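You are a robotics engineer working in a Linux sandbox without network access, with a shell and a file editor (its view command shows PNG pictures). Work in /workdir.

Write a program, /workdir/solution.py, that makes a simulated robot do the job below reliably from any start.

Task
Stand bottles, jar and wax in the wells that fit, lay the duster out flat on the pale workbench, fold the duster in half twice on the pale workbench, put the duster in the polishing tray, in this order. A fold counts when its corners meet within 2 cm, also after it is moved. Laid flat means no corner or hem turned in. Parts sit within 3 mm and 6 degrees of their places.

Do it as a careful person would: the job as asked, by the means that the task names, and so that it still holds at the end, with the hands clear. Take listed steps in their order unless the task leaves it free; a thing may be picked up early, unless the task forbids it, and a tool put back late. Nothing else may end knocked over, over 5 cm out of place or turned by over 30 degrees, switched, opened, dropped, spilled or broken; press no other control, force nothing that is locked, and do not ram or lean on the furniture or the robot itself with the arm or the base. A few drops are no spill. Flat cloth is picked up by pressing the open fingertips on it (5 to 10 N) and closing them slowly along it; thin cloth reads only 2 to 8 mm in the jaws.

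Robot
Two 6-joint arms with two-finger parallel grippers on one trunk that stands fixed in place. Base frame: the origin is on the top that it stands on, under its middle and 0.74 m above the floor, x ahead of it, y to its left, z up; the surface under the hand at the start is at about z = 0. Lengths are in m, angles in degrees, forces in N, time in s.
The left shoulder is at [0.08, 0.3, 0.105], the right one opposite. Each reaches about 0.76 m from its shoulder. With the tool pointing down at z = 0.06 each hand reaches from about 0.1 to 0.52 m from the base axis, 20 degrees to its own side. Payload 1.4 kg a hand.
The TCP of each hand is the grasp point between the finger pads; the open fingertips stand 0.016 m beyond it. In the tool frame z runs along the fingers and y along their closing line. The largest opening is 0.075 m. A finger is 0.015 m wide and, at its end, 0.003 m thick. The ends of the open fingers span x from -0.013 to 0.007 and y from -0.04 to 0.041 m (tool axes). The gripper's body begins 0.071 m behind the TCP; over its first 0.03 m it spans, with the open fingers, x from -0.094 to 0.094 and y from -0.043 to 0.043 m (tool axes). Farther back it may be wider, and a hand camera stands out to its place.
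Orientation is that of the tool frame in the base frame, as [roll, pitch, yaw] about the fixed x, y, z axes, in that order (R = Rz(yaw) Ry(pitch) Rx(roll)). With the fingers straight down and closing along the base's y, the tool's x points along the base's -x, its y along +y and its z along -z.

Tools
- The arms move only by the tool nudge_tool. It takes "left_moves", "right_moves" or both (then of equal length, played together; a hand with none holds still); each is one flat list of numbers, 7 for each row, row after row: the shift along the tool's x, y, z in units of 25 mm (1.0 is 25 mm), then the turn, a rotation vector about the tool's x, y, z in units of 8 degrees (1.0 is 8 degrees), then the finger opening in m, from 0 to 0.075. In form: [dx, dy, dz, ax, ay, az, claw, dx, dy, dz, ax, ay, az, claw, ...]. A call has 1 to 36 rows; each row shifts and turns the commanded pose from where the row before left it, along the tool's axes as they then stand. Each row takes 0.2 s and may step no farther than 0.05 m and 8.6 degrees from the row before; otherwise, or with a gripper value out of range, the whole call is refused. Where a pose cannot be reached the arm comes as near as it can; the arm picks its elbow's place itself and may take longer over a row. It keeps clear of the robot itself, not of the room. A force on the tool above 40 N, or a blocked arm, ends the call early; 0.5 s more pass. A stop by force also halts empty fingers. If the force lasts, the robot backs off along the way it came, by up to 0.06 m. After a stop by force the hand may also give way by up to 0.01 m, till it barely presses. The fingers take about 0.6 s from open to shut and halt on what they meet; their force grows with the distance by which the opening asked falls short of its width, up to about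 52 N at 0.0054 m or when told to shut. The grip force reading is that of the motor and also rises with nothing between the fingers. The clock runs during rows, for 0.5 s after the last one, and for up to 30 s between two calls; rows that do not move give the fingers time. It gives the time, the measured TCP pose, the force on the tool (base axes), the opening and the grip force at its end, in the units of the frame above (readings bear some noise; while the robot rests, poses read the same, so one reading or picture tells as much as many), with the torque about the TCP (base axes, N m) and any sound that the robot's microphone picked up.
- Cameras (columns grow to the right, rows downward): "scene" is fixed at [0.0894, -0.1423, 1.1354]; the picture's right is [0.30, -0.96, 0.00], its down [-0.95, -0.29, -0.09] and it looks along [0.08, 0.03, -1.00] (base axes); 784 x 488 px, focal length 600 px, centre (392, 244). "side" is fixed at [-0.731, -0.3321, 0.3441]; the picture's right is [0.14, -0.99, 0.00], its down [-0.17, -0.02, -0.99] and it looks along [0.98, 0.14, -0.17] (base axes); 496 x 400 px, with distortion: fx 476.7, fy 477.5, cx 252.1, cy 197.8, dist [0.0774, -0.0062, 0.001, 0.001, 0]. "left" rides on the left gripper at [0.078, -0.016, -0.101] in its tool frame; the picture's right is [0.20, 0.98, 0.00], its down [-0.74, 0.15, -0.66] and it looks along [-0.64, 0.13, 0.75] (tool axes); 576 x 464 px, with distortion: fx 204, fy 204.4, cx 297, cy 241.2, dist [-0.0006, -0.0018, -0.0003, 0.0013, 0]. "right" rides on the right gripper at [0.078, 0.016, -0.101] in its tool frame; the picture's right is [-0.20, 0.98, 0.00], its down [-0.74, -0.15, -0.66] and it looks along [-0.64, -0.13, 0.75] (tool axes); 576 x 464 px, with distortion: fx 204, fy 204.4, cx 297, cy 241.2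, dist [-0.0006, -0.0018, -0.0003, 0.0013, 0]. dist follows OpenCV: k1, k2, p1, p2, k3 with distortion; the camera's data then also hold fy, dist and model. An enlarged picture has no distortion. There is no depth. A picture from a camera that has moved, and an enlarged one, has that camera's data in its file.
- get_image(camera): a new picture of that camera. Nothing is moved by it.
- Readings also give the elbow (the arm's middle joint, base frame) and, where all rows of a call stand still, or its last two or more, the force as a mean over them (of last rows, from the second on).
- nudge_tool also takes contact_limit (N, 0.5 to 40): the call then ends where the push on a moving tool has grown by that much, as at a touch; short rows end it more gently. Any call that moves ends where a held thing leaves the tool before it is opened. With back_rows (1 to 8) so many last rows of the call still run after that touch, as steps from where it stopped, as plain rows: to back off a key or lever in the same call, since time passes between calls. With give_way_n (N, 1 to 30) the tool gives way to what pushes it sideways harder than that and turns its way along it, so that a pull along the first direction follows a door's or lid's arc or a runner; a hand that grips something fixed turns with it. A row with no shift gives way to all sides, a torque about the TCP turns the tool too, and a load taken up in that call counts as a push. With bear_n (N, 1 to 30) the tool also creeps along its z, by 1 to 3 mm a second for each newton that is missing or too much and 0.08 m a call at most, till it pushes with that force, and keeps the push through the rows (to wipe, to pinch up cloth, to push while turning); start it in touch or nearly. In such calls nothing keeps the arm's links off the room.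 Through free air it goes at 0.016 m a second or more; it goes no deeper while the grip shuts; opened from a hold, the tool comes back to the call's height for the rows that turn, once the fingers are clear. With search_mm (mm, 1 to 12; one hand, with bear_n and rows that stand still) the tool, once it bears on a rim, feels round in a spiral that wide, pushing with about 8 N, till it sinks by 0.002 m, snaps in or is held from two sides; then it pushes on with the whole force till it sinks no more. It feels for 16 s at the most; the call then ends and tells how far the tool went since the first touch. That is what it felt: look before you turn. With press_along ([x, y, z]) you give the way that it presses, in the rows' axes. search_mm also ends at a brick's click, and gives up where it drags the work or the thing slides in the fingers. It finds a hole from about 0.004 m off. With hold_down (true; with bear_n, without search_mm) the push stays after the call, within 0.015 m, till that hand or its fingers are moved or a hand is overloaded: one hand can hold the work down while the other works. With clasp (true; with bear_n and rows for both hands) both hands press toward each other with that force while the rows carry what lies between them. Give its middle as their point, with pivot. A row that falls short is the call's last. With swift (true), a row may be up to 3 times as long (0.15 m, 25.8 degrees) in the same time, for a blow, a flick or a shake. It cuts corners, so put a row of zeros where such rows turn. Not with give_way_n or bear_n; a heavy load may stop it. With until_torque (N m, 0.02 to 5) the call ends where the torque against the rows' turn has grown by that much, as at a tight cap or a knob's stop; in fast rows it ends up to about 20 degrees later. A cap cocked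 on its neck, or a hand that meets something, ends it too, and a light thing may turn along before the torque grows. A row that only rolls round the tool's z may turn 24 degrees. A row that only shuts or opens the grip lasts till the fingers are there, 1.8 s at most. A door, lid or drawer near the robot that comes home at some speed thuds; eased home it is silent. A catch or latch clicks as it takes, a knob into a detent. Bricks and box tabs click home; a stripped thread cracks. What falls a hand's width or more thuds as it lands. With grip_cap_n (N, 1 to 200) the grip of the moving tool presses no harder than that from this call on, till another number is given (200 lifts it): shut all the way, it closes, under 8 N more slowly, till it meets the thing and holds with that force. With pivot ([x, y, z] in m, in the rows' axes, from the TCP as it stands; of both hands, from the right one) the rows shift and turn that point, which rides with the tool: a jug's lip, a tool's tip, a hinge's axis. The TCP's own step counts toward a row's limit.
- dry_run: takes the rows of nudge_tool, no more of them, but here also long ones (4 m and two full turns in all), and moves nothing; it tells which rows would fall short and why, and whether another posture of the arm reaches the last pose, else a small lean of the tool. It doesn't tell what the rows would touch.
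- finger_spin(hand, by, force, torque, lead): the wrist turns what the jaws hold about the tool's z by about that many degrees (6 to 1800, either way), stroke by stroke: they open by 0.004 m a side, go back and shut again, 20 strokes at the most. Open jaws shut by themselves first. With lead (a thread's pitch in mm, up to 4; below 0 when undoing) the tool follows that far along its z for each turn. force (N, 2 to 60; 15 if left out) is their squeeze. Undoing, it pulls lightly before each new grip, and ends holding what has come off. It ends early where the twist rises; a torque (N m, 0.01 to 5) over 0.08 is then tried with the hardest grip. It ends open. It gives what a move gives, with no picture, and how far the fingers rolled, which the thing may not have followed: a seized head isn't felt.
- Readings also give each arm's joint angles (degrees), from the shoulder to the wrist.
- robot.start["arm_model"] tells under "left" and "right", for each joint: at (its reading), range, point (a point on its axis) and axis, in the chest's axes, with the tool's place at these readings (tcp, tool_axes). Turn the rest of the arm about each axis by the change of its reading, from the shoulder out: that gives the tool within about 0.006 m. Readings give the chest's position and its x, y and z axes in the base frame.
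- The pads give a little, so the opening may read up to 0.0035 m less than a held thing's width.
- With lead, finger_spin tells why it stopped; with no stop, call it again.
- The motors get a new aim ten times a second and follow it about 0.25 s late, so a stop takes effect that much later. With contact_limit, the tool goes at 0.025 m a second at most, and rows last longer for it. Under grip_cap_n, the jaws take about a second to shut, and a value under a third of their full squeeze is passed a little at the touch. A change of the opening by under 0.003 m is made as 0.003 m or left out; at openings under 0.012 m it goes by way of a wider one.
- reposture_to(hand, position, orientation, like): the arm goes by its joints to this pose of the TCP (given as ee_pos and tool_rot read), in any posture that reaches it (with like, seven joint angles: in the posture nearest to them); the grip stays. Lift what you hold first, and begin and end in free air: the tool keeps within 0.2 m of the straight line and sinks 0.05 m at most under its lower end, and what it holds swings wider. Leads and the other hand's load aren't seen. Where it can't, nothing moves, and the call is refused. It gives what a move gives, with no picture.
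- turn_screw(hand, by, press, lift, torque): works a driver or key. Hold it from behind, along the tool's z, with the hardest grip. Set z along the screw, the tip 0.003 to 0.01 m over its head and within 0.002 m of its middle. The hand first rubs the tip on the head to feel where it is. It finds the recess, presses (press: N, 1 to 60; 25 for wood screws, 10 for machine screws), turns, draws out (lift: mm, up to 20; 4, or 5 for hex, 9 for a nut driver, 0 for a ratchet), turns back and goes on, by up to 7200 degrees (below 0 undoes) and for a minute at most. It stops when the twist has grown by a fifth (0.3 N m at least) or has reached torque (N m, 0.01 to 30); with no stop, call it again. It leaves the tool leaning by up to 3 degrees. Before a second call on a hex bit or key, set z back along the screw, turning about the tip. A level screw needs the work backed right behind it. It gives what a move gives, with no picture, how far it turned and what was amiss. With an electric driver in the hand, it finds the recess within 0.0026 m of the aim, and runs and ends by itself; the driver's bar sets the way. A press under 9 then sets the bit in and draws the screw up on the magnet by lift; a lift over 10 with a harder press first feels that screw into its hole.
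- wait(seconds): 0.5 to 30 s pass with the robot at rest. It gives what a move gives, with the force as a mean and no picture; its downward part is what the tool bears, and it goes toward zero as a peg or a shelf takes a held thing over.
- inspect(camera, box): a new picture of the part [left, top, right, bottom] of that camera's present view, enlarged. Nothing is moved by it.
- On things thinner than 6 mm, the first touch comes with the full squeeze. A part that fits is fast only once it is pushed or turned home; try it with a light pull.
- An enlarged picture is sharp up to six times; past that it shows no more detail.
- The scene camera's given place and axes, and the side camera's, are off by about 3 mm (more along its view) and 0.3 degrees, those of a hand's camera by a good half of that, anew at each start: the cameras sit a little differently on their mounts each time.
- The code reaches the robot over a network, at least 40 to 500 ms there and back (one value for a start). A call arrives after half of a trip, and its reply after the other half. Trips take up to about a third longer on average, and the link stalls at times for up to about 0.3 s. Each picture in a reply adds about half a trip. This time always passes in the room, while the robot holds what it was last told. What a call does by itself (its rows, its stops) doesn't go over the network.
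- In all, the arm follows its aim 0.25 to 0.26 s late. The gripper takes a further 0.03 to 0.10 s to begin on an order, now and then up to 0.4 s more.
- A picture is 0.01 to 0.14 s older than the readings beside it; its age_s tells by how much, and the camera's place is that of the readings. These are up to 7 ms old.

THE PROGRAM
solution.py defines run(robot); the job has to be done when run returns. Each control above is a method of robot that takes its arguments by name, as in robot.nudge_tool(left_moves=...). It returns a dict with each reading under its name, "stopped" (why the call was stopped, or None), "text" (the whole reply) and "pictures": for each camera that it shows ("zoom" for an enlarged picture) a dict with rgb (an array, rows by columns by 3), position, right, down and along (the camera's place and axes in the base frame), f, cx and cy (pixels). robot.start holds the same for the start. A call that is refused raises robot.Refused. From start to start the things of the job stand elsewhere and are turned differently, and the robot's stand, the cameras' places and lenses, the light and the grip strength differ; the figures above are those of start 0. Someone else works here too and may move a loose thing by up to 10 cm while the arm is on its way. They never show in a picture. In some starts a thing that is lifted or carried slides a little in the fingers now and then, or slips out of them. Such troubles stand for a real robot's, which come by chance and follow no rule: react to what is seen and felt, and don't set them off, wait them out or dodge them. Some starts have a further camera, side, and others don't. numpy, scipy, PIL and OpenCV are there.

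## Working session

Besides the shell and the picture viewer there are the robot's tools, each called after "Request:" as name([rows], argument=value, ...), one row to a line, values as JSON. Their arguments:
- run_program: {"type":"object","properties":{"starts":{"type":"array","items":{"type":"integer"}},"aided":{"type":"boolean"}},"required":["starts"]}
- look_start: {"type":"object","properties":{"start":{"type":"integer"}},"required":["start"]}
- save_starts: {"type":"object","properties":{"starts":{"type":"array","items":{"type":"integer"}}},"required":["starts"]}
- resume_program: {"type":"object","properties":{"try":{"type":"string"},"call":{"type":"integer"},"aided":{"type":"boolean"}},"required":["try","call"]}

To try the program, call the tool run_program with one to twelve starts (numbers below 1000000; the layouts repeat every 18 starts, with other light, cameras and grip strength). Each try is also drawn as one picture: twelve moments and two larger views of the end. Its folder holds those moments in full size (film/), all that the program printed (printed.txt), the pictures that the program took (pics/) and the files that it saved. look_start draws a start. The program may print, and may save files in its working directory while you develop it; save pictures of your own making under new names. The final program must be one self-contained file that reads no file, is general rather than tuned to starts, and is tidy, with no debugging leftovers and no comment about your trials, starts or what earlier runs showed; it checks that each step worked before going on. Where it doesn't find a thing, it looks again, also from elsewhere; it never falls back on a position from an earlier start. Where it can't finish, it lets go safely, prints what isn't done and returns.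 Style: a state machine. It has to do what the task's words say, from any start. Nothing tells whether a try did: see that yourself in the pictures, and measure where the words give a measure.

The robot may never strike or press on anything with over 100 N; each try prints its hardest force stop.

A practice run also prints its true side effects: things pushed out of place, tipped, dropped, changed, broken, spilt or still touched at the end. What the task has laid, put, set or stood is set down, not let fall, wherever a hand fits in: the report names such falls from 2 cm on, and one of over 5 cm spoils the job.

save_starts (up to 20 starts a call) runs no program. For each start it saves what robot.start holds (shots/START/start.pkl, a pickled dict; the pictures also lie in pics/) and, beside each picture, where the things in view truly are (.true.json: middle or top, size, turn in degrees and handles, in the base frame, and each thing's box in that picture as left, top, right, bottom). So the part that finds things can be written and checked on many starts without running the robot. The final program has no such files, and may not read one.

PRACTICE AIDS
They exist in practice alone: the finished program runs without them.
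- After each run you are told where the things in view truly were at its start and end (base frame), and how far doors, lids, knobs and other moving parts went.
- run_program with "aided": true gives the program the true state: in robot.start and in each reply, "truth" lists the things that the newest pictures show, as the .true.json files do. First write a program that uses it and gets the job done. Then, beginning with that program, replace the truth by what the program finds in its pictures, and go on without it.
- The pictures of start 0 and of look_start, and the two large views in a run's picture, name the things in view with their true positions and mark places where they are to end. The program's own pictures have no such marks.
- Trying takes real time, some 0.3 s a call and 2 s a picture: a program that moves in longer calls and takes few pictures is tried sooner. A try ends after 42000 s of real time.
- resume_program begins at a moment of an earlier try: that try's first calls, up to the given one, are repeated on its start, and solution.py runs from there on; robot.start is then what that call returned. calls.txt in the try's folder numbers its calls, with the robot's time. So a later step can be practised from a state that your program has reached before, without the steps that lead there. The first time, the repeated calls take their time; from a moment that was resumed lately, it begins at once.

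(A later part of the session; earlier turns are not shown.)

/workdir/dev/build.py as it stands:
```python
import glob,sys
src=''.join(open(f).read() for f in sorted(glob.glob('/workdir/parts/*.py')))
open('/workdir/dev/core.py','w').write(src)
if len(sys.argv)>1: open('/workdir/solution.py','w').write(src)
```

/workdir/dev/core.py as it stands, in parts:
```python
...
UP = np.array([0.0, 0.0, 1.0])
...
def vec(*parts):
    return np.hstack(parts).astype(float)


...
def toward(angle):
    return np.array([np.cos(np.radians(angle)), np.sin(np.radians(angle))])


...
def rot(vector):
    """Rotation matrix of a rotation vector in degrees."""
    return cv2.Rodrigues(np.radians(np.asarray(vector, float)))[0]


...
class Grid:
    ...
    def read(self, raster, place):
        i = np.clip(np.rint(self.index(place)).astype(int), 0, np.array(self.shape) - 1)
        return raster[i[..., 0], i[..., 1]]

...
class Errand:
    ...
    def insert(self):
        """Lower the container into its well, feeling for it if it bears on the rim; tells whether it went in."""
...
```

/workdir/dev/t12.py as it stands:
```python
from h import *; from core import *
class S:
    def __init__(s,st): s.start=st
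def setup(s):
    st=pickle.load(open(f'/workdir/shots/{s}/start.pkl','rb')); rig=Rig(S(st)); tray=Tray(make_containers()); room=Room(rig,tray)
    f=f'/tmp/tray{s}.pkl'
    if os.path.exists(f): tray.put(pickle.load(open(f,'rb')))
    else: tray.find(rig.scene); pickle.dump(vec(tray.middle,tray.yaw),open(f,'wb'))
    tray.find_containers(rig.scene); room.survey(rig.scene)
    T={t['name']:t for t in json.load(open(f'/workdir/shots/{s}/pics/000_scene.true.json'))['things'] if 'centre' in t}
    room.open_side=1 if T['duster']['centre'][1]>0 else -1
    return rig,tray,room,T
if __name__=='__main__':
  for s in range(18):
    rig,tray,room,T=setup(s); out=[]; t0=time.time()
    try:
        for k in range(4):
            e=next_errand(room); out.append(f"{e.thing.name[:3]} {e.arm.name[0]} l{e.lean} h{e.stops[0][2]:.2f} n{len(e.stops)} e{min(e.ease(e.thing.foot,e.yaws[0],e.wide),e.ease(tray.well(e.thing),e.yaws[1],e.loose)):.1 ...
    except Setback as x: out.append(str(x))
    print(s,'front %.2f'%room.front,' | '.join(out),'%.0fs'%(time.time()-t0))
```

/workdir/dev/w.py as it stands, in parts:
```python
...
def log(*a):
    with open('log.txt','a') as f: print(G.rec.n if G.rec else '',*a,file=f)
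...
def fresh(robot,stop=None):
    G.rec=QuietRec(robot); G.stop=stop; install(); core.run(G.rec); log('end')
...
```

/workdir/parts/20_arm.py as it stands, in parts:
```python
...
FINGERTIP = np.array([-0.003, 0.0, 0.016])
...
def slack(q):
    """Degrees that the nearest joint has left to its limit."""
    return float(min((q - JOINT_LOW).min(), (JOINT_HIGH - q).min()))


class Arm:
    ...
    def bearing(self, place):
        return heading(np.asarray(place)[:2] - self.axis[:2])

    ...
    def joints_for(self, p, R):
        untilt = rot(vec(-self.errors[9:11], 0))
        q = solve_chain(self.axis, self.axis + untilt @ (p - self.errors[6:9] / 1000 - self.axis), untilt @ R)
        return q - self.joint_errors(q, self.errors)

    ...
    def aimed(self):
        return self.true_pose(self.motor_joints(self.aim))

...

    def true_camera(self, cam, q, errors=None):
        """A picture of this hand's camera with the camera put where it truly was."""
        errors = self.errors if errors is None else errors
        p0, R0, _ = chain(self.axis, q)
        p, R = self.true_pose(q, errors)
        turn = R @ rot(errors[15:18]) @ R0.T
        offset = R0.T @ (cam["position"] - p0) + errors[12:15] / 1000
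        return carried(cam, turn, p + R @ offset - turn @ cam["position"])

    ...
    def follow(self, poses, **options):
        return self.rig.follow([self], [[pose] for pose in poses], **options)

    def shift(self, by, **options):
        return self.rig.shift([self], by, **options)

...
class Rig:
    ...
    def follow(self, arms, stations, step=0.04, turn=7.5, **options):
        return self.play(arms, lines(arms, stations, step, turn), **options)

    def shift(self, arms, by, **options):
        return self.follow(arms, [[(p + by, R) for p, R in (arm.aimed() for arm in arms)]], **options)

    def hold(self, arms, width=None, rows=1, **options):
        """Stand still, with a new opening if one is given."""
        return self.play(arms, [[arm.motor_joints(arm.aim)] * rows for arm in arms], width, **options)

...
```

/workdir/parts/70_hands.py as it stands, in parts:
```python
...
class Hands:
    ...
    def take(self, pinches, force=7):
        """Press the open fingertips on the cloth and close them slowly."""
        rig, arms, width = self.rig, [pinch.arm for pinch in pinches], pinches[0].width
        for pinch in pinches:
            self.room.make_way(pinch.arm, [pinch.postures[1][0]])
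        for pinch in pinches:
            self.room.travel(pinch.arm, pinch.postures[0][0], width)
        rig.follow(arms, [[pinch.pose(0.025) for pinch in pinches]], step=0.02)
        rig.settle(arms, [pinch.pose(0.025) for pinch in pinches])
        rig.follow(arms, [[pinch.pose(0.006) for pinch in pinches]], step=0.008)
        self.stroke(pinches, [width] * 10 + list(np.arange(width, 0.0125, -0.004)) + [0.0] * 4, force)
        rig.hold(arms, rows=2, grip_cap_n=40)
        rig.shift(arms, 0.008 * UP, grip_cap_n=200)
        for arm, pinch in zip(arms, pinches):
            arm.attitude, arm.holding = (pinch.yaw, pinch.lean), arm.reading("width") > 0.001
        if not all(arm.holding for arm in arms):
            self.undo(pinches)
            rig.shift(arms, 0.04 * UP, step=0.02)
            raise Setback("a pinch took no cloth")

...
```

```bash
cd /workdir; python3 - <<'E'
p='parts/20_arm.py'; s=open(p).read()
s=s.replace('''    def true_camera(self, cam, q, errors=None):''','''    def raised(self, height):
        """The aimed pose with the fingertips higher, pitched outward if the arm needs that."""
        p, R = self.aimed()
        tip, across = p + R @ FINGERTIP + height * UP, vec(toward(self.bearing(p) - 90), 0)
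        poses = [(tip - axes @ FINGERTIP, axes) for axes in (rot(across * pitch) @ R for pitch in range(0, 31, 2))]
        return max(poses, key=lambda pose: min(slack(self.joints_for(*pose)), 2))

    def true_camera(self, cam, q, errors=None):''')
s=s.replace('''    def hold(self, arms, width=None, rows=1, **options):
        """Stand still''','''    def rise(self, arms, height, **options):
        return self.follow(arms, [[arm.raised(height) for arm in arms]], step=0.015, **options)

    def hold(self, arms, width=None, rows=1, **options):
        """Stand still''')
open(p,'w').write(s)
import re
for p in('parts/70_hands.py','parts/80_spread.py'):
    s=open(p).read()
    s=re.sub(r'rig\.shift\(arms, 0\.04 \* UP, step=0\.0\d+\)','rig.rise(arms, 0.04)',s).replace('rig.shift(arms, 0.008 * UP, grip_cap_n=200)','rig.rise(arms, 0.008, grip_cap_n=200)')
    open(p,'w').write(s)
E
python3 dev/build.py; python3 -W ignore dev/smoke.py s | tr '\n' ';'
cat > solution.py <<'E'
import sys; sys.path.insert(0,'/workdir/dev')
import w
def run(robot): w.fresh(robot)
E
```

```text
037_start9/v0123_scenez.png 0.18 1.1s;037_start9/v0157_scenez.png 0.25 1.2s;037_start9/v0178_scenez.png 0.35 1.1s;038_start9/v0212_scenez.png 0.33 1.0s;038_start9/v0272_scenez.png 0.49 0.8s;039_start9/v0303_scenez.png 0.72 0.7s;039_start9/v0363_scenez.png 0.75 0.7s;040_start9/v0364_scenez.png 0.75 0.7s;040_start9/v0418_scenez.png 0.76 0.7s;040_start9/v0438_scenez.png 0.79 0.7s;040_start9/v0478_scenez.png 0.80 0.7s;040_start9/v0533_scenez.png 0.78 0.7s;040_start9/v0587_scenez.png 0.61 0.6s;040_start9/v0619_scenez.png 0.83 0.6s;040_start9/v0649_scenez.png 0.80 0.7s;
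```

Request:
run_program(starts=[0,1,2,3,4,5,6,7,8,9,10,11], aided=true)

```text
start 0: the program ran to its end; ended at 787 s after 430 calls; force stops 0; side effects: none; picture: runs/084_start0/film.png
truly, at the start (base frame, m): polishing tray middle [0.227, -0.056, 0.014], turned 86.0 degrees; shellac bottle middle [0.216, 0.0, 0.054], turned 86.0 degrees; oil bottle middle [0.318, -0.113, 0.046], turned 86.0 degrees; pumice jar middle [0.315, -0.017, 0.034], turned 86.0 degrees; wax stick middle [0.219, -0.101, 0.044], turned 86.0 degrees; duster middle [0.281, -0.543, 0.02], its own corners [[0.243, -0.427, 0.001], [0.34, -0.489, 0.001], [0.264, -0.643, 0.001], [0.31, -0.592, 0.065]], 23% lying open; pale workbench top [0.34, -0.345, 0.0], turned 90.0 degrees; polishing tray top [0.263, -0.059, 0.006], turned 86.0 degrees; bass port middle [0.415, -0.25, -0.301], turned -90.0 degrees; tweeter middle [0.415, -0.325, -0.311], turned -90.0 degrees; woofer middle [0.415, -0.41, -0.303], turned -90.0 degrees
truly, at the end (base frame, m): polishing tray middle [0.277, 0.184, 0.014], turned 125.0 degrees; shellac bottle middle [0.229, 0.047, 0.054], turned 113.0 degrees; oil bottle middle [0.198, 0.093, 0.046], turned 147.0 degrees; pumice jar middle [0.164, 0.142, 0.034], turned 60.0 degrees; wax stick middle [0.131, 0.191, 0.044], turned 107.0 degrees; duster middle [0.281, -0.543, 0.02], its own corners [[0.243, -0.427, 0.001], [0.34, -0.489, 0.001], [0.264, -0.643, 0.001], [0.31, -0.592, 0.065]], 23% lying open; pale workbench top [0.34, -0.345, 0.0], turned 90.0 degrees; polishing tray top [0.306, 0.205, 0.006], turned 125.0 degrees
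park_tray: the tray did not get to its place
park_tray: the tray did not get to its place
park_tray: the tray did not get to its place
park_tray: the tray did not get to its place
Not finished: the duster is not begun

start 1: the program ran to its end; ended at 543 s after 283 calls; force stops 0; side effects: none; picture: runs/084_start1/film.png
truly, at the start (base frame, m): polishing tray middle [0.242, -0.007, 0.014], turned -164.0 degrees; shellac bottle middle [0.193, -0.037, 0.054], turned -164.0 degrees; oil bottle middle [0.263, 0.098, 0.046], turned -164.0 degrees; pumice jar middle [0.175, 0.061, 0.034], turned -164.0 degrees; wax stick middle [0.286, 0.0, 0.044], turned -164.0 degrees; duster middle [0.223, 0.576, 0.02], its own corners [[0.174, 0.469, 0.001], [0.145, 0.593, 0.001], [0.358, 0.639, 0.002], [0.277, 0.607, 0.062]], 25% lying open; pale workbench top [0.06, 0.345, 0.0], turned -90.0 degrees; polishing tray top [0.232, 0.027, 0.006], turned -164.0 degrees
truly, at the end (base frame, m): polishing tray middle [0.277, -0.294, 0.014], turned -89.0 degrees; shellac bottle middle [0.392, -0.207, 0.054], turned -94.0 degrees; oil bottle middle [0.394, -0.262, 0.046], turned -116.0 degrees; pumice jar middle [0.395, -0.321, 0.034], turned -99.0 degrees; wax stick middle [0.396, -0.381, 0.044], turned -102.0 degrees; duster middle [0.257, 0.06, 0.013], its own corners [[0.427, 0.182, 0.001], [0.308, -0.042, 0.001], [0.218, -0.074, 0.001], [0.237, 0.144, 0.01]], 41% lying open; pale workbench top [0.06, 0.345, 0.0], turned -90.0 degrees; polishing tray top [0.241, -0.295, 0.006], turned -89.0 degrees
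stand_containers: the oil bottle is not where it was
spread_duster: out of reach
spread_duster: out of reach
spread_duster: a pose on the way is out of reach
spread_duster: a pose on the way is out of reach
spread_duster: a pose on the way is out of reach
spread_duster: a pose on the way is out of reach
spread_duster: a pose on the way is out of reach
spread_duster: a pose on the way is out of reach
spread_duster: a pose on the way is out of reach
spread_duster: a pose on the way is out of reach
spread_duster: a pose on the way is out of reach
spread_duster: a pose on the way is out of reach
Not finished: the duster is not laid flat, folded or put away

start 2: the program ran to its end; ended at 1241 s after 548 calls; force stops 1, the hardest at 48 N; side effects: none; picture: runs/084_start2/film.png
truly, at the start (base frame, m): polishing tray middle [0.345, 0.061, 0.014], turned 158.0 degrees; shellac bottle middle [0.289, 0.067, 0.054], turned 158.0 degrees; oil bottle middle [0.427, 0.131, 0.046], turned 158.0 degrees; pumice jar middle [0.335, 0.157, 0.034], turned 158.0 degrees; wax stick middle [0.385, 0.04, 0.044], turned 158.0 degrees; duster middle [0.304, 0.62, 0.022], its own corners [[0.247, 0.5, 0.001], [0.229, 0.632, 0.001], [0.359, 0.69, 0.001], [0.407, 0.646, 0.056]], 25% lying open; pale workbench top [0.16, 0.345, 0.0], turned -90.0 degrees; polishing tray top [0.359, 0.095, 0.006], turned 158.0 degrees
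truly, at the end (base frame, m): polishing tray middle [0.274, -0.291, 0.014], turned 91.0 degrees; shellac bottle middle [0.159, -0.379, 0.054], turned 73.0 degrees; oil bottle middle [0.158, -0.323, 0.046], turned 88.0 degrees; pumice jar middle [0.157, -0.263, 0.034], turned 83.0 degrees; wax stick middle [0.156, -0.204, 0.044], turned 92.0 degrees; duster middle [0.271, 0.066, 0.005], its own corners [[0.443, -0.077, 0.001], [0.389, 0.126, 0.001], [0.253, 0.141, 0.01], [0.225, -0.086, 0.002]], 54% lying open; pale workbench top [0.16, 0.345, 0.0], turned -90.0 degrees; polishing tray top [0.31, -0.29, 0.006], turned 91.0 degrees
park_tray: the tray is not to be seen
spread_duster: out of reach
spread_duster: out of reach
spread_duster: out of reach
spread_duster: out of reach
Not finished: the duster is not laid flat, folded or put away

start 3: the program ran to its end; ended at 753 s after 329 calls; force stops 0; side effects: none; picture: runs/084_start3/film.png
truly, at the start (base frame, m): polishing tray middle [0.312, 0.009, 0.014], turned 23.0 degrees; shellac bottle middle [0.357, 0.044, 0.054], turned 23.0 degrees; oil bottle middle [0.304, -0.098, 0.046], turned 23.0 degrees; pumice jar middle [0.387, -0.052, 0.034], turned 23.0 degrees; wax stick middle [0.269, -0.004, 0.044], turned 23.0 degrees; duster middle [0.266, 0.511, 0.023], its own corners [[0.227, 0.405, 0.001], [0.202, 0.536, 0.005], [0.335, 0.567, 0.001], [0.239, 0.576, 0.019]], 19% lying open; pale workbench top [0.21, 0.295, 0.0], turned -90.0 degrees; polishing tray top [0.326, -0.024, 0.006], turned 23.0 degrees; yellow plug middle [0.435, 0.703, 0.007], turned 90.0 degrees
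truly, at the end (base frame, m): polishing tray middle [0.285, -0.294, 0.014], turned 90.0 degrees; shellac bottle middle [0.167, -0.377, 0.054], turned 51.0 degrees; oil bottle middle [0.168, -0.323, 0.046], turned 126.0 degrees; pumice jar middle [0.168, -0.263, 0.034], turned 67.0 degrees; wax stick middle [0.169, -0.204, 0.044], turned 84.0 degrees; duster middle [0.323, 0.03, 0.001], its own corners [[0.151, -0.156, 0.001], [0.504, -0.139, 0.003], [0.493, 0.21, 0.001], [0.144, 0.2, 0.001]], 99% lying open; pale workbench top [0.21, 0.295, 0.0], turned -90.0 degrees; polishing tray top [0.321, -0.294, 0.006], turned 90.0 degrees

start 4: the program ran to its end; ended at 132 s after 95 calls; force stops 0; side effects: none; picture: runs/084_start4/film.png
truly, at the start (base frame, m): polishing tray middle [0.382, 0.024, 0.014], turned -172.0 degrees; shellac bottle middle [0.33, 0.001, 0.054], turned -172.0 degrees; oil bottle middle [0.417, 0.125, 0.046], turned -172.0 degrees; pumice jar middle [0.325, 0.101, 0.034], turned -172.0 degrees; wax stick middle [0.427, 0.025, 0.044], turned -172.0 degrees; duster middle [0.226, 0.581, 0.02], its own corners [[0.245, 0.476, 0.001], [0.156, 0.554, 0.001], [0.193, 0.681, 0.023], [0.217, 0.659, 0.017]], 20% lying open; pale workbench top [0.16, 0.345, 0.0], turned -90.0 degrees; polishing tray top [0.376, 0.059, 0.006], turned -172.0 degrees
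truly, at the end (base frame, m): polishing tray middle [0.382, 0.023, 0.014], turned -171.0 degrees; shellac bottle middle [0.483, -0.079, 0.054], turned -174.0 degrees; oil bottle middle [0.417, 0.124, 0.046], turned -171.0 degrees; pumice jar middle [0.343, -0.077, 0.045], turned -129.0 degrees; wax stick middle [0.427, 0.025, 0.044], turned -171.0 degrees; duster middle [0.226, 0.581, 0.02], its own corners [[0.245, 0.476, 0.001], [0.156, 0.554, 0.001], [0.193, 0.681, 0.023], [0.217, 0.659, 0.017]], 20% lying open; pale workbench top [0.16, 0.345, 0.0], turned -90.0 degrees; polishing tray top [0.376, 0.059, 0.006], turned -171.0 degrees
stand_containers: the left arm cannot stand aside
stand_containers: the left arm cannot stand aside
stand_containers: the left arm cannot stand aside
stand_containers: the left arm cannot stand aside
stand_containers: the left arm cannot stand aside
stand_containers: the left arm cannot stand aside
stand_containers: the left arm cannot stand aside
stand_containers: the left arm cannot stand aside
stand_containers: the left arm cannot stand aside
stand_containers: the left arm cannot stand aside
stand_containers: the left arm cannot stand aside
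stand_containers: the left arm cannot stand aside
stand_containers: the left arm cannot stand aside
stand_containers: the left arm cannot stand aside
Not finished: the containers are not all in their wells, and the duster is not begun

start 5: the program ran to its end; ended at 483 s after 240 calls; force stops 0; side effects: none; picture: runs/084_start5/film.png
truly, at the start (base frame, m): polishing tray middle [0.342, -0.052, 0.014], turned 177.0 degrees; shellac bottle middle [0.287, -0.064, 0.054], turned 177.0 degrees; oil bottle middle [0.397, 0.041, 0.046], turned 177.0 degrees; pumice jar middle [0.301, 0.035, 0.034], turned 177.0 degrees; wax stick middle [0.387, -0.059, 0.044], turned 177.0 degrees; duster middle [0.132, 0.553, 0.02], its own corners [[0.182, 0.432, 0.001], [0.074, 0.513, 0.001], [0.16, 0.686, 0.022], [0.083, 0.605, 0.042]], 22% lying open; pale workbench top [0.11, 0.295, 0.0], turned -90.0 degrees; polishing tray top [0.344, -0.016, 0.006], turned 177.0 degrees; yellow plug middle [0.335, 0.703, 0.007], turned 90.0 degrees
truly, at the end (base frame, m): polishing tray middle [0.283, -0.293, 0.014], turned 90.0 degrees; shellac bottle middle [0.167, -0.378, 0.054], turned 68.0 degrees; oil bottle middle [0.166, -0.323, 0.046], turned 55.0 degrees; pumice jar middle [0.166, -0.263, 0.034], turned 84.0 degrees; wax stick middle [0.166, -0.204, 0.044], turned 56.0 degrees; duster middle [0.277, 0.203, 0.017], its own corners [[0.271, -0.002, 0.001], [0.313, 0.124, 0.001], [0.361, 0.216, 0.001], [0.321, 0.287, 0.052]], 29% lying open; pale workbench top [0.11, 0.295, 0.0], turned -90.0 degrees; polishing tray top [0.319, -0.292, 0.006], turned 90.0 degrees
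stand_containers: a pose on the way is out of reach
stand_containers: a pose on the way is out of reach
stand_containers: a pose on the way is out of reach
stand_containers: a pose on the way is out of reach
stand_containers: a pose on the way is out of reach
stand_containers: a pose on the way is out of reach
spread_duster: a pose on the way is out of reach
spread_duster: a pose on the way is out of reach
spread_duster: a pose on the way is out of reach
spread_duster: a pose on the way is out of reach
spread_duster: a pose on the way is out of reach
spread_duster: a pose on the way is out of reach
spread_duster: a pose on the way is out of reach
spread_duster: a pose on the way is out of reach
spread_duster: a pose on the way is out of reach
spread_duster: a pose on the way is out of reach
spread_duster: a pose on the way is out of reach
spread_duster: a pose on the way is out of reach
spread_duster: a pose on the way is out of reach
spread_duster: a pose on the way is out of reach
Not finished: the duster is not laid flat, folded or put away

start 6: the program ran to its end; ended at 1061 s after 536 calls; force stops 0; side effects: none; picture: runs/084_start6/film.png
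truly, at the start (base frame, m): polishing tray middle [0.365, -0.103, 0.014], turned 77.0 degrees; shellac bottle middle [0.363, -0.046, 0.054], turned 77.0 degrees; oil bottle middle [0.446, -0.173, 0.046], turned 77.0 degrees; pumice jar middle [0.458, -0.078, 0.034], turned 77.0 degrees; wax stick middle [0.35, -0.145, 0.044], turned 77.0 degrees; duster middle [0.23, 0.628, 0.024], its own corners [[0.275, 0.529, 0.001], [0.164, 0.594, 0.005], [0.222, 0.714, 0.027], [0.201, 0.671, 0.034]], 19% lying open; pale workbench top [0.16, 0.345, 0.0], turned -90.0 degrees; polishing tray top [0.4, -0.111, 0.006], turned 77.0 degrees
truly, at the end (base frame, m): polishing tray middle [0.287, -0.291, 0.014], turned 91.0 degrees; shellac bottle middle [0.172, -0.377, 0.054], turned 92.0 degrees; oil bottle middle [0.171, -0.322, 0.046], turned 125.0 degrees; pumice jar middle [0.171, -0.262, 0.034], turned 93.0 degrees; wax stick middle [0.169, -0.203, 0.044], turned 98.0 degrees; duster middle [0.321, 0.028, 0.001], its own corners [[0.142, 0.208, 0.001], [0.142, -0.148, 0.001], [0.499, -0.15, 0.001], [0.491, 0.196, 0.013]], 100% lying open; pale workbench top [0.16, 0.345, 0.0], turned -90.0 degrees; polishing tray top [0.323, -0.29, 0.006], turned 91.0 degrees
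stand_containers: a pose on the way is out of reach
stand_containers: the tray is not to be seen
stand_containers: the tray is not to be seen
spread_duster: out of reach
spread_duster: the arms would meet
spread_duster: out of reach
spread_duster: out of reach
Not finished: the duster is not laid flat, folded or put away

start 7: the program ran to its end; ended at 779 s after 377 calls; force stops 1, the hardest at 40 N; side effects: none; picture: runs/084_start7/film.png
truly, at the start (base frame, m): polishing tray middle [0.379, -0.026, 0.014], turned -93.0 degrees; shellac bottle middle [0.391, -0.082, 0.054], turned -93.0 degrees; oil bottle middle [0.287, 0.028, 0.046], turned -93.0 degrees; pumice jar middle [0.292, -0.067, 0.034], turned -93.0 degrees; wax stick middle [0.386, 0.019, 0.044], turned -93.0 degrees; duster middle [0.313, 0.556, 0.023], its own corners [[0.363, 0.456, 0.001], [0.258, 0.538, 0.006], [0.25, 0.647, 0.049], [0.256, 0.535, 0.06]], 19% lying open; pale workbench top [0.21, 0.295, 0.0], turned -90.0 degrees; polishing tray top [0.343, -0.024, 0.006], turned -93.0 degrees; yellow plug middle [0.435, 0.703, 0.007], turned 90.0 degrees
truly, at the end (base frame, m): polishing tray middle [0.286, -0.28, 0.014], turned -87.0 degrees; shellac bottle middle [0.398, -0.188, 0.054], turned -66.0 degrees; oil bottle middle [0.401, -0.243, 0.046], turned -78.0 degrees; pumice jar middle [0.404, -0.303, 0.034], turned -75.0 degrees; wax stick middle [0.408, -0.362, 0.044], turned -71.0 degrees; duster middle [0.314, 0.016, 0.005], its own corners [[0.142, 0.191, 0.001], [0.493, 0.159, 0.011], [0.467, -0.156, 0.003], [0.212, -0.091, 0.001]], 81% lying open; pale workbench top [0.21, 0.295, 0.0], turned -90.0 degrees; polishing tray top [0.25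, -0.282, 0.006], turned -87.0 degrees
park_tray: the right arm met something on its way
spread_duster: out of reach
spread_duster: out of reach
spread_duster: a pose on the way is out of reach
spread_duster: a pose on the way is out of reach
spread_duster: a pose on the way is out of reach
spread_duster: a pose on the way is out of reach
Not finished: the duster is not laid flat, folded or put away

start 8: the program ran to its end; ended at 454 s after 238 calls; force stops 0; side effects: none; picture: runs/084_start8/film.png
truly, at the start (base frame, m): polishing tray middle [0.322, 0.097, 0.014], turned -117.0 degrees; shellac bottle middle [0.311, 0.041, 0.054], turned -117.0 degrees; oil bottle middle [0.259, 0.184, 0.046], turned -117.0 degrees; pumice jar middle [0.226, 0.095, 0.034], turned -117.0 degrees; wax stick middle [0.347, 0.135, 0.044], turned -117.0 degrees; duster middle [0.328, 0.651, 0.022], its own corners [[0.31, 0.525, 0.001], [0.247, 0.637, 0.001], [0.338, 0.711, 0.001], [0.434, 0.707, 0.001]], 26% lying open; polishing tray top [0.29, 0.113, 0.006], turned -117.0 degrees
truly, at the end (base frame, m): polishing tray middle [0.285, -0.294, 0.014], turned -88.0 degrees; shellac bottle middle [0.399, -0.205, 0.054], turned -78.0 degrees; oil bottle middle [0.401, -0.26, 0.046], turned -114.0 degrees; pumice jar middle [0.403, -0.321, 0.034], turned -72.0 degrees; wax stick middle [0.405, -0.379, 0.044], turned -89.0 degrees; duster middle [0.328, 0.651, 0.022], its own corners [[0.31, 0.525, 0.001], [0.247, 0.637, 0.001], [0.338, 0.711, 0.001], [0.434, 0.707, 0.001]], 26% lying open; pale workbench top [0.16, 0.345, 0.0], turned -90.0 degrees; polishing tray top [0.249, -0.296, 0.006], turned -88.0 degrees
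stand_containers: the shellac bottle is not where it was
park_tray: a pose on the way is out of reach
park_tray: a pose on the way is out of reach
park_tray: a pose on the way is out of reach
park_tray: a pose on the way is out of reach
Not finished: the duster is not begun

start 9: the program ran to its end; ended at 1048 s after 492 calls; force stops 0; side effects: none; picture: runs/084_start9/film.png
truly, at the start (base frame, m): polishing tray middle [0.243, -0.012, 0.014], turned 29.0 degrees; shellac bottle middle [0.284, 0.028, 0.054], turned 29.0 degrees; oil bottle middle [0.244, -0.119, 0.046], turned 29.0 degrees; pumice jar middle [0.323, -0.065, 0.034], turned 29.0 degrees; wax stick middle [0.201, -0.029, 0.044], turned 29.0 degrees; duster middle [0.294, 0.571, 0.017], its own corners [[0.241, 0.458, 0.001], [0.215, 0.587, 0.001], [0.411, 0.645, 0.001], [0.406, 0.59, 0.001]], 27% lying open; pale workbench top [0.16, 0.345, 0.0], turned -90.0 degrees; polishing tray top [0.26, -0.043, 0.006], turned 29.0 degrees
truly, at the end (base frame, m): polishing tray middle [0.273, -0.294, 0.014], turned 89.0 degrees; shellac bottle middle [0.155, -0.377, 0.054], turned 59.0 degrees; oil bottle middle [0.155, -0.322, 0.046], turned 68.0 degrees; pumice jar middle [0.156, -0.262, 0.034], turned 73.0 degrees; wax stick middle [0.158, -0.203, 0.044], turned 96.0 degrees; duster middle [0.334, 0.024, 0.001], its own corners [[0.171, 0.199, 0.001], [0.149, -0.127, 0.021], [0.49, -0.172, 0.001], [0.524, 0.177, 0.001]], 98% lying open; pale workbench top [0.16, 0.345, 0.0], turned -90.0 degrees; polishing tray top [0.309, -0.295, 0.006], turned 89.0 degrees
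spread_duster: out of reach
spread_duster: out of reach
Not finished: the duster is not laid flat, folded or put away

start 10: the program ran to its end; ended at 603 s after 310 calls; force stops 0; side effects: none; picture: runs/084_start10/film.png
truly, at the start (base frame, m): polishing tray middle [0.34, -0.131, 0.014], turned -15.0 degrees; shellac bottle middle [0.397, -0.131, 0.054], turned -15.0 degrees; oil bottle middle [0.267, -0.209, 0.046], turned -15.0 degrees; pumice jar middle [0.361, -0.225, 0.034], turned -15.0 degrees; wax stick middle [0.298, -0.114, 0.044], turned -15.0 degrees; duster middle [0.305, 0.626, 0.022], its own corners [[0.29, 0.507, 0.001], [0.225, 0.631, 0.001], [0.325, 0.679, 0.001], [0.389, 0.606, 0.001]], 23% lying open; pale workbench top [0.16, 0.345, 0.0], turned -90.0 degrees; polishing tray top [0.331, -0.166, 0.006], turned -15.0 degrees
truly, at the end (base frame, m): polishing tray middle [0.279, -0.291, 0.014], turned -90.0 degrees; shellac bottle middle [0.396, -0.205, 0.054], turned -64.0 degrees; oil bottle middle [0.396, -0.26, 0.046], turned -92.0 degrees; pumice jar middle [0.395, -0.321, 0.034], turned -58.0 degrees; wax stick middle [0.397, -0.379, 0.044], turned -79.0 degrees; duster middle [0.433, 0.02, 0.005], its own corners [[0.542, 0.183, 0.001], [0.345, 0.206, 0.001], [0.259, -0.137, 0.001], [0.528, -0.131, 0.001]], 66% lying open; pale workbench top [0.16, 0.345, 0.0], turned -90.0 degrees; polishing tray top [0.243, -0.291, 0.006], turned -90.0 degrees
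stand_containers: the pumice jar did not go into its well
stand_containers: the pumice jar did not go into its well
spread_duster: out of reach
spread_duster: a pose on the way is out of reach
spread_duster: a pose on the way is out of reach
spread_duster: a pose on the way is out of reach
spread_duster: a pose on the way is out of reach
spread_duster: a pose on the way is out of reach
spread_duster: a pose on the way is out of reach
spread_duster: a pose on the way is out of reach
spread_duster: a pose on the way is out of reach
spread_duster: a pose on the way is out of reach
spread_duster: a pose on the way is out of reach
Not finished: the duster is not laid flat, folded or put away

start 11: the program ran to its end; ended at 1052 s after 458 calls; force stops 0; side effects: none; picture: runs/084_start11/film.png
truly, at the start (base frame, m): polishing tray middle [0.284, 0.064, 0.014], turned -107.0 degrees; shellac bottle middle [0.282, 0.007, 0.054], turned -107.0 degrees; oil bottle middle [0.208, 0.14, 0.046], turned -107.0 degrees; pumice jar middle [0.19, 0.046, 0.034], turned -107.0 degrees; wax stick middle [0.302, 0.106, 0.044], turned -107.0 degrees; duster middle [0.179, 0.561, 0.021], its own corners [[0.237, 0.445, 0.001], [0.134, 0.538, 0.001], [0.219, 0.629, 0.026], [0.163, 0.622, 0.055]], 21% lying open; pale workbench top [0.16, 0.295, 0.0], turned -90.0 degrees; polishing tray top [0.249, 0.075, 0.006], turned -107.0 degrees; yellow plug middle [0.385, 0.703, 0.007], turned 90.0 degrees
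truly, at the end (base frame, m): polishing tray middle [0.284, -0.294, 0.014], turned -88.0 degrees; shellac bottle middle [0.398, -0.205, 0.054], turned -80.0 degrees; oil bottle middle [0.4, -0.26, 0.046], turned -86.0 degrees; pumice jar middle [0.402, -0.32, 0.034], turned -80.0 degrees; wax stick middle [0.405, -0.379, 0.044], turned -89.0 degrees; duster middle [0.299, 0.008, 0.005], its own corners [[0.195, -0.138, 0.005], [0.204, 0.195, 0.001], [0.487, 0.154, 0.003], [0.419, -0.169, 0.001]], 73% lying open; pale workbench top [0.16, 0.295, 0.0], turned -90.0 degrees; polishing tray top [0.248, -0.296, 0.006], turned -88.0 degrees
spread_duster: a pinch took no cloth
spread_duster: out of reach
spread_duster: out of reach
spread_duster: out of reach
spread_duster: a pinch took no cloth
spread_duster: out of reach
spread_duster: a pinch took no cloth
Not finished: the duster is not laid flat, folded or put away
```

```bash
cd /workdir
for s in 0 1 2 3 4 5 6 7 8 9 10 11; do echo "--- $s: $(grep -E '==' runs/084_start$s/log.txt | tail -1)"; grep -E "XX" runs/084_start$s/log.txt | cut -c1-170 | sed 's/^[0-9]* *XX Setback//' | sort | uniq -c; done; grep -h -E "insert|top" runs/084_start*/log.txt | grep -v see | sed 's/^[0-9]* *//' | tr '\n' ';'
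```

```text
--- 0: 357 == park_tray t=667 wall 741 cpu 46
      4 ('the tray did not get to its place') < slide_tray < park_tray
--- 1: 283 == spread_duster t=542 wall 1520 cpu 24
      9 ('a pose on the way is out of reach') < play < play < stand_aside < clear_view < see_duster < look < spread_duster
      1 ('a pose on the way is out of reach') < play < play < travel < take < step < spread_duster
      1 ('out of reach') < run < carry < hang < step < spread_duster
      1 ('out of reach') < run < carry < lay_inward < step < spread_duster
      1 ('the oil bottle is not where it was') < take < run < stand_containers
--- 2: 523 == spread_duster t=1177 wall 3153 cpu 41
      4 ('out of reach') < run < carry < hang < step < spread_duster
      1 ('the tray is not to be seen') < find_tray < slide_tray < park_tray
--- 3: 326 == spread_duster t=745 wall 2063 cpu 23
--- 4: 95 == stand_containers t=132 wall 158 cpu 18
     14 ('the left arm cannot stand aside') < stand_aside < clear_view < tray_from_above < find_tray < find_containers < stand_containers
--- 5: 240 == spread_duster t=482 wall 805 cpu 26
      6 ('a pose on the way is out of reach') < play < follow < shift < shift < let_go < run < stand_containers
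     13 ('a pose on the way is out of reach') < play < play < stand_aside < clear_view < see_duster < look < spread_duster
      1 ('a pose on the way is out of reach') < play < play < travel < take < toss < step < spread_duster
--- 6: 511 == spread_duster t=1002 wall 3060 cpu 47
      1 ('a pose on the way is out of reach') < play < follow < shift < shift < let_go < run < stand_containers
      2 ('out of reach') < run < carry < hang < step < spread_duster
      1 ('out of reach') < run < shake < hang < step < spread_duster
      1 ('the arms would meet') < poses < course < carry < hang < step < spread_duster
      2 ('the tray is not to be seen') < find_tray < find_containers < stand_containers
--- 7: 376 == spread_duster t=778 wall 2551 cpu 30
      4 ('a pose on the way is out of reach') < play < play < travel < take < step < spread_duster
      2 ('out of reach') < run < carry < hang < step < spread_duster
      1 ('the right arm met something on its way') < travel < slide_tray < park_tray
--- 8: 238 == park_tray t=454 wall 519 cpu 36
      3 ('a pose on the way is out of reach') < play < play < stand_aside < clear_view < tray_from_above < find_tray < park_tray
      1 ('a pose on the way is out of reach') < play < play < stand_aside < clear_view < tray_from_above < find_tray < slide_tray < park_tray
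      1 ('the shellac bottle is not where it was') < take < run < stand_containers
--- 9: 464 == spread_duster t=978 wall 2815 cpu 28
      1 ('out of reach') < run < carry < hang < step < spread_duster
      1 ('out of reach') < run < carry < lay_inward < step < spread_duster
--- 10: 310 == spread_duster t=603 wall 1385 cpu 24
      9 ('a pose on the way is out of reach') < play < play < stand_aside < clear_view < see_duster < look < spread_duster
      1 ('a pose on the way is out of reach') < play < play < travel < take < step < spread_duster
      1 ('out of reach') < run < carry < lay_inward < step < spread_duster
      2 ('the pumice jar did not go into its well') < run < stand_containers
--- 11: 434 == spread_duster t=994 wall 2793 cpu 32
      2 ('a pinch took no cloth') < take < step < spread_duster
      1 ('a pinch took no cloth') < take < toss < step < spread_duster
      4 ('out of reach') < run < carry < hang < step < spread_duster
top [-1,3] 0.81;! stopped in row 4 (left hand): the force on the tool changed by as much as was asked; the commanded pose now lies on the row's line, as far along as the tool got;insert True [-6,-10,2] 0.037;top [1,-2] 0.89;insert True [0,1,1] 0.0479;top [0,1] 0.64;! stopped in row 4 (left hand): the force on the tool changed by as much as was asked; the commanded pose now lies on the row's line, as far along as the tool got;insert True [-6,-4,0] 0.0311;top [-1,-2] 0.69;! stopped in row 3 (right hand): the force on the tool changed by as much as was asked; the commanded pose now lies on the row's line, as far along as the tool got;! the right tool went since the first touch: [0.0015, 0.0039, -0.0139] | stopped in row 5 (right hand): it sank and bears again, or is held from two sides; the commanded pose is now the measured one;insert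 True [2,4,2] 0.0241;! stopped in row 3 (left hand): the held thing left the tool; the commanded pose is now the measured one;! stopped in row 3 (left hand): the force on the tool changed by as much as was asked; the commanded pose now lies on the row's line, as far along as the tool got;! stopped in row 3 (left hand): the force on the tool changed by as much as was asked; the commanded pose now lies on the row's line, as far along as the tool got;! stopped in row 3 (left hand): the force on the tool changed by as much as was asked; the commanded pose now lies on the row's line, as far along as the tool got;! stopped in row 3 (left hand): the force on the tool changed by as much as was asked; the commanded pose now lies on the row's line, as far along as the tool got;! stopped in row 3 (left hand): the force on the tool changed by as much as was asked; the commanded pose now lies on the row's line, as far along as the tool got;! stopped in row 3 (left hand): the force on the tool changed by as much as was asked; the commanded pose now lies on the row's line, as far along as the tool got;! stopped in row 3 (left hand): the force on the tool changed by as much as was asked; the commanded pose now lies on the row's line, as far along as the tool got;! stopped in row 3 (left hand): the force on the tool changed by as much as was asked; the commanded pose now lies on the row's line, as far along as the tool got;! stopped in row 3 (left hand): the force on the tool changed by as much as was asked; the commanded pose now lies on the row's line, as far along as the tool got;! stopped in row 3 (left hand): the force on the tool changed by as much as was asked; the commanded pose now lies on the row's line, as far along as the tool got;! stopped in row 3 (left hand): the force on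 the tool changed by as much as was asked; the commanded pose now lies on the row's line, as far along as the tool got;! stopped in row 3 (left hand): the force on the tool changed by as much as was asked; the commanded pose now lies on the row's line, as far along as the tool got;! stopped in row 3 (left hand): the force on the tool changed by as much as was asked; the commanded pose now lies on the row's line, as far along as the tool got;! stopped in row 3 (left hand): the force on the tool changed by as much as was asked; the commanded pose now lies on the row's line, as far along as the tool got;! stopped in row 3 (left hand): the force on the tool changed by as much as was asked; the commanded pose now lies on the row's line, as far along as the tool got;! stopped in row 3 (left hand): the force on the tool changed by as much as was asked; the commanded pose now lies on the row's line, as far along as the tool got;! stopped in row 3 (left hand): the force on the tool changed by as much as was asked; the commanded pose now lies on the row's line, as far along as the tool got;! stopped in row 3 (left hand): the force on the tool changed by as much as was asked; the commanded pose now lies on the row's line, as far along as the tool got;! stopped in row 3 (left hand): the force on the tool changed by as much as was asked; the commanded pose now lies on the row's line, as far along as the tool got;! stopped in row 3 (left hand): the force on the tool changed by as much as was asked; the commanded pose now lies on the row's line, as far along as the tool got;! stopped in row 3 (left hand): the force on the tool changed by as much as was asked; the commanded pose now lies on the row's line, as far along as the tool got;! stopped in row 3 (left hand): the force on the tool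 changed by as much as was asked; the commanded pose now lies on the row's line, as far along as the tool got;! stopped in row 3 (left hand): the force on the tool changed by as much as was asked; the commanded pose now lies on the row's line, as far along as the tool got;! stopped in row 3 (left hand): the force on the tool changed by as much as was asked; the commanded pose now lies on the row's line, as far along as the tool got;! stopped in row 3 (left hand): the force on the tool changed by as much as was asked; the commanded pose now lies on the row's line, as far along as the tool got;! stopped in row 3 (left hand): the force on the tool changed by as much as was asked; the commanded pose now lies on the row's line, as far along as the tool got;! stopped in row 3 (left hand): the force on the tool changed by as much as was asked; the commanded pose now lies on the row's line, as far along as the tool got;! stopped in row 3 (left hand): the force on the tool changed by as much as was asked; the commanded pose now lies on the row's line, as far along as the tool got;! stopped in row 3 (left hand): the force on the tool changed by as much as was asked; the commanded pose now lies on the row's line, as far along as the tool got;! stopped in row 3 (left hand): the force on the tool changed by as much as was asked; the commanded pose now lies on the row's line, as far along as the tool got;! stopped in row 3 (left hand): the force on the tool changed by as much as was asked; the commanded pose now lies on the row's line, as far along as the tool got;top [0,1] 0.81;insert True [0,1,-2] 0.0377;top [-2,3] 0.89;insert True [-1,0,-2] 0.0478;top [2,1] 0.75;insert True [0,0,-1] 0.0307;top [4,2] 0.28;top [-1,0] 0.39;! stopped in row 4 (right hand): the force on the tool changed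 by as much as was asked; the commanded pose now lies on the row's line, as far along as the tool got;! the right tool went since the first touch: [-0.0044, -0.0011, -0.0144] | stopped in row 5 (right hand): it sank and bears again, or is held from two sides; the commanded pose is now the measured one;insert True [-3,0,-4] 0.0239;top [-2,-1] 0.97;insert True [1,0,-1] 0.0375;top [-2,-3] 0.89;! stopped in row 3 (right hand): the force on the tool changed by as much as was asked; the commanded pose now lies on the row's line, as far along as the tool got;insert False [-8,0,14] 0.0483;! stopped in row 6 (right hand): the force on the tool changed by as much as was asked; the commanded pose now lies on the row's line, as far along as the tool got;top [-2,-4] 0.72;! stopped in row 4 (right hand): the force on the tool changed by as much as was asked; the commanded pose now lies on the row's line, as far along as the tool got;insert False [-10,-3,14] 0.0478;! stopped in row 6 (right hand): the force on the tool changed by as much as was asked; the commanded pose now lies on the row's line, as far along as the tool got;top [-2,-2] 0.86;! stopped in row 3 (right hand): the force on the tool changed by as much as was asked; the commanded pose now lies on the row's line, as far along as the tool got;insert True [0,1,5] 0.0483;top [-2,-1] 0.81;! stopped in row 4 (right hand): the force on the tool changed by as much as was asked; the commanded pose now lies on the row's line, as far along as the tool got;! the right tool went since the first touch: [0.0035, 0.0013, -0.012] | stopped in row 5 (right hand): it sank and bears again, or is held from two sides; the commanded pose is now the measured one;insert True [6,3,0] 0.0308;top [-3,-1] 0.61;insert True [0,1,3] 0.0239;top [-2,-1] 0.81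;insert True [-1,0,-1] 0.0371;top [-4,0] 0.89;insert True [-1,0,-1] 0.0479;top [-2,1] 0.72;insert True [0,0,0] 0.031;top [-1,1] 0.72;insert True [-2,-1,0] 0.0238;top [0,0] 0.92;top [0,-1] 0.94;top [-1,2] 0.56;top [-1,2] 0.78;! stopped in row 4 (left hand): the force on the tool changed by as much as was asked; the commanded pose now lies on the row's line, as far along as the tool got;! the left tool went since the first touch: [0.0004, -0.0019, -0.0129] | stopped in row 5 (left hand): it sank and bears again, or is held from two sides; the commanded pose is now the measured one;insert True [2,-3,0] 0.0377;top [-1,0] 0.83;insert True [0,0,-3] 0.0481;top [0,1] 0.64;insert True [0,0,0] 0.0307;top [1,-2] 0.75;! stopped in row 4 (left hand): the force on the tool changed by as much as was asked; the commanded pose now lies on the row's line, as far along as the tool got;insert True [-1,0,4] 0.0239;top [0,0] 0.78;top [0,0] 0.11;top [-1,-1] 0.94;top [-2,0] 0.83;! stopped in row 4 (left hand): the force on the tool changed by as much as was asked; the commanded pose now lies on the row's line, as far along as the tool got;! the left tool went since the first touch: [-0.0044, -0.0043, -0.0147] | stopped in row 5 (left hand): it sank and bears again, or is held from two sides; the commanded pose is now the measured one;insert True [-6,-4,3] 0.0377;! stopped in row 2 (left hand): the force on the tool passed its limit at 48 N (the readings are from after the stop); the commanded pose is now the measured one;top [0,1] 0.92;insert True [-1,0,-3] 0.0374;top [0,-1] 0.97;insert True [0,-1,-1] 0.0478;top [0,0] 0.78;! stopped in row 4 (left hand): the force on the tool changed by as much as was asked; the commanded pose now lies on the row's line, as far along as the tool got;! the left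 tool went since the first touch: [0.0069, -0.0004, -0.013] | stopped in row 5 (left hand): it sank and bears again, or is held from two sides; the commanded pose is now the measured one;insert True [7,0,0] 0.0309;top [3,0] 0.44;insert True [0,1,-3] 0.0239;top [0,0] 0.89;insert True [0,0,-2] 0.0371;top [-4,1] 0.81;! stopped in row 4 (left hand): the force on the tool changed by as much as was asked; the commanded pose now lies on the row's line, as far along as the tool got;insert True [1,1,4] 0.0476;top [2,0] 0.89;insert True [1,-2,1] 0.0372;top [1,3] 0.97;! stopped in row 4 (right hand): the force on the tool changed by as much as was asked; the commanded pose now lies on the row's line, as far along as the tool got;! the right tool went since the first touch: [-0.0005, -0.0002, -0.0129] | stopped in row 5 (right hand): it sank and bears again, or is held from two sides; the commanded pose is now the measured one;insert True [0,0,-4] 0.0477;top [3,0] 0.92;! stopped in row 4 (right hand): the force on the tool changed by as much as was asked; the commanded pose now lies on the row's line, as far along as the tool got;insert True [1,1,-4] 0.0309;top [-4,-1] 0.33;top [6,2] 0.56;top [7,1] 0.42;top [-2,-2] 0.33;top [6,2] 0.53;top [4,1] 0.25;top [0,1] 0.39;! stopped in row 4 (right hand): the force on the tool changed by as much as was asked; the commanded pose now lies on the row's line, as far along as the tool got;! the right tool went since the first touch: [-0.0051, -0.0012, -0.0143] | stopped in row 5 (right hand): it sank and bears again, or is held from two sides; the commanded pose is now the measured one;insert True [-5,0,-4] 0.0238;! stopped in row 18 (left hand): the held thing left the tool; the commanded pose is now the measured one;! stopped in row 3 (left hand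): the held thing left the tool; the commanded pose is now the measured one;top [1,-2] 0.83;insert True [1,-1,-2] 0.0373;top [2,-2] 0.78;insert True [0,2,-1] 0.0482;top [0,-1] 0.81;insert True [0,1,-2] 0.031;top [0,-1] 0.78;insert True [-1,0,-2] 0.0239;top [0,4] 0.25;top [1,0] 0.86;top [0,0] 0.92;top [-1,-1] 0.33;top [0,0] 0.83;! stopped in row 4 (left hand): the force on the tool changed by as much as was asked; the commanded pose now lies on the row's line, as far along as the tool got;! the left tool went since the first touch: [-0.0037, 0.0056, -0.0145] | stopped in row 5 (left hand): it sank and bears again, or is held from two sides; the commanded pose is now the measured one;insert True [-2,6,-5] 0.0372;top [-3,-3] 0.44;! stopped in row 2 (right hand): the force on the tool changed by as much as was asked; the commanded pose now lies on the row's line, as far along as the tool got;insert True [1,6,-1] 0.0481;top [-3,-4] 0.56;insert True [-1,2,-1] 0.0312;top [-2,-2] 0.53;insert True [0,1,-1] 0.0239;! stopped in row 14 (right hand): the force on the tool passed its limit at 40 N (the readings are from after the stop); the commanded pose is now the measured one;top [-1,0] 0.83;insert True [0,0,-2] 0.0376;top [-2,2] 0.89;! stopped in row 4 (left hand): the force on the tool changed by as much as was asked; the commanded pose now lies on the row's line, as far along as the tool got;! the left tool went since the first touch: [0.0019, -0.0014, -0.012] | stopped in row 5 (left hand): it sank and bears again, or is held from two sides; the commanded pose is now the measured one;insert True [1,-1,1] 0.0483;top [-2,2] 0.83;insert True [-1,0,-1] 0.0309;top [3,-3] 0.31;top [1,1] 0.78;top [1,1] 0.86;top [-1,0] 0.56;! stopped in row 4 (left hand): the force on the tool changed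 by as much as was asked; the commanded pose now lies on the row's line, as far along as the tool got;! the left tool went since the first touch: [0.0012, -0.007, -0.0099] | stopped in row 5 (left hand): it sank and bears again, or is held from two sides; the commanded pose is now the measured one;insert True [2,-8,4] 0.0239;top [2,-2] 0.19;top [1,1] 0.83;top [0,1] 0.89;top [0,0] 0.97;top [4,-1] 0.89;! stopped in row 4 (left hand): the force on the tool changed by as much as was asked; the commanded pose now lies on the row's line, as far along as the tool got;! the left tool went since the first touch: [0.0011, 0.0008, -0.0137] | stopped in row 5 (left hand): it sank and bears again, or is held from two sides; the commanded pose is now the measured one;insert True [1,4,3] 0.0376;top [1,-2] 0.22;top [-1,0] 0.72;top [1,1] 0.89;top [0,1] 1.00;top [3,2] 0.17;top [0,-1] 0.89;top [-1,0] 0.56;top [-1,1] 0.86;insert True [0,-1,1] 0.0371;top [-1,-1] 0.78;insert True [0,0,-1] 0.048;top [-2,-1] 0.86;! stopped in row 4 (left hand): the force on the tool changed by as much as was asked; the commanded pose now lies on the row's line, as far along as the tool got;! the left tool went since the first touch: [0.0047, -0.0019, -0.0136] | stopped in row 5 (left hand): it sank and bears again, or is held from two sides; the commanded pose is now the measured one;insert True [4,-2,0] 0.031;top [0,-2] 0.72;insert True [0,0,-1] 0.0237;
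```

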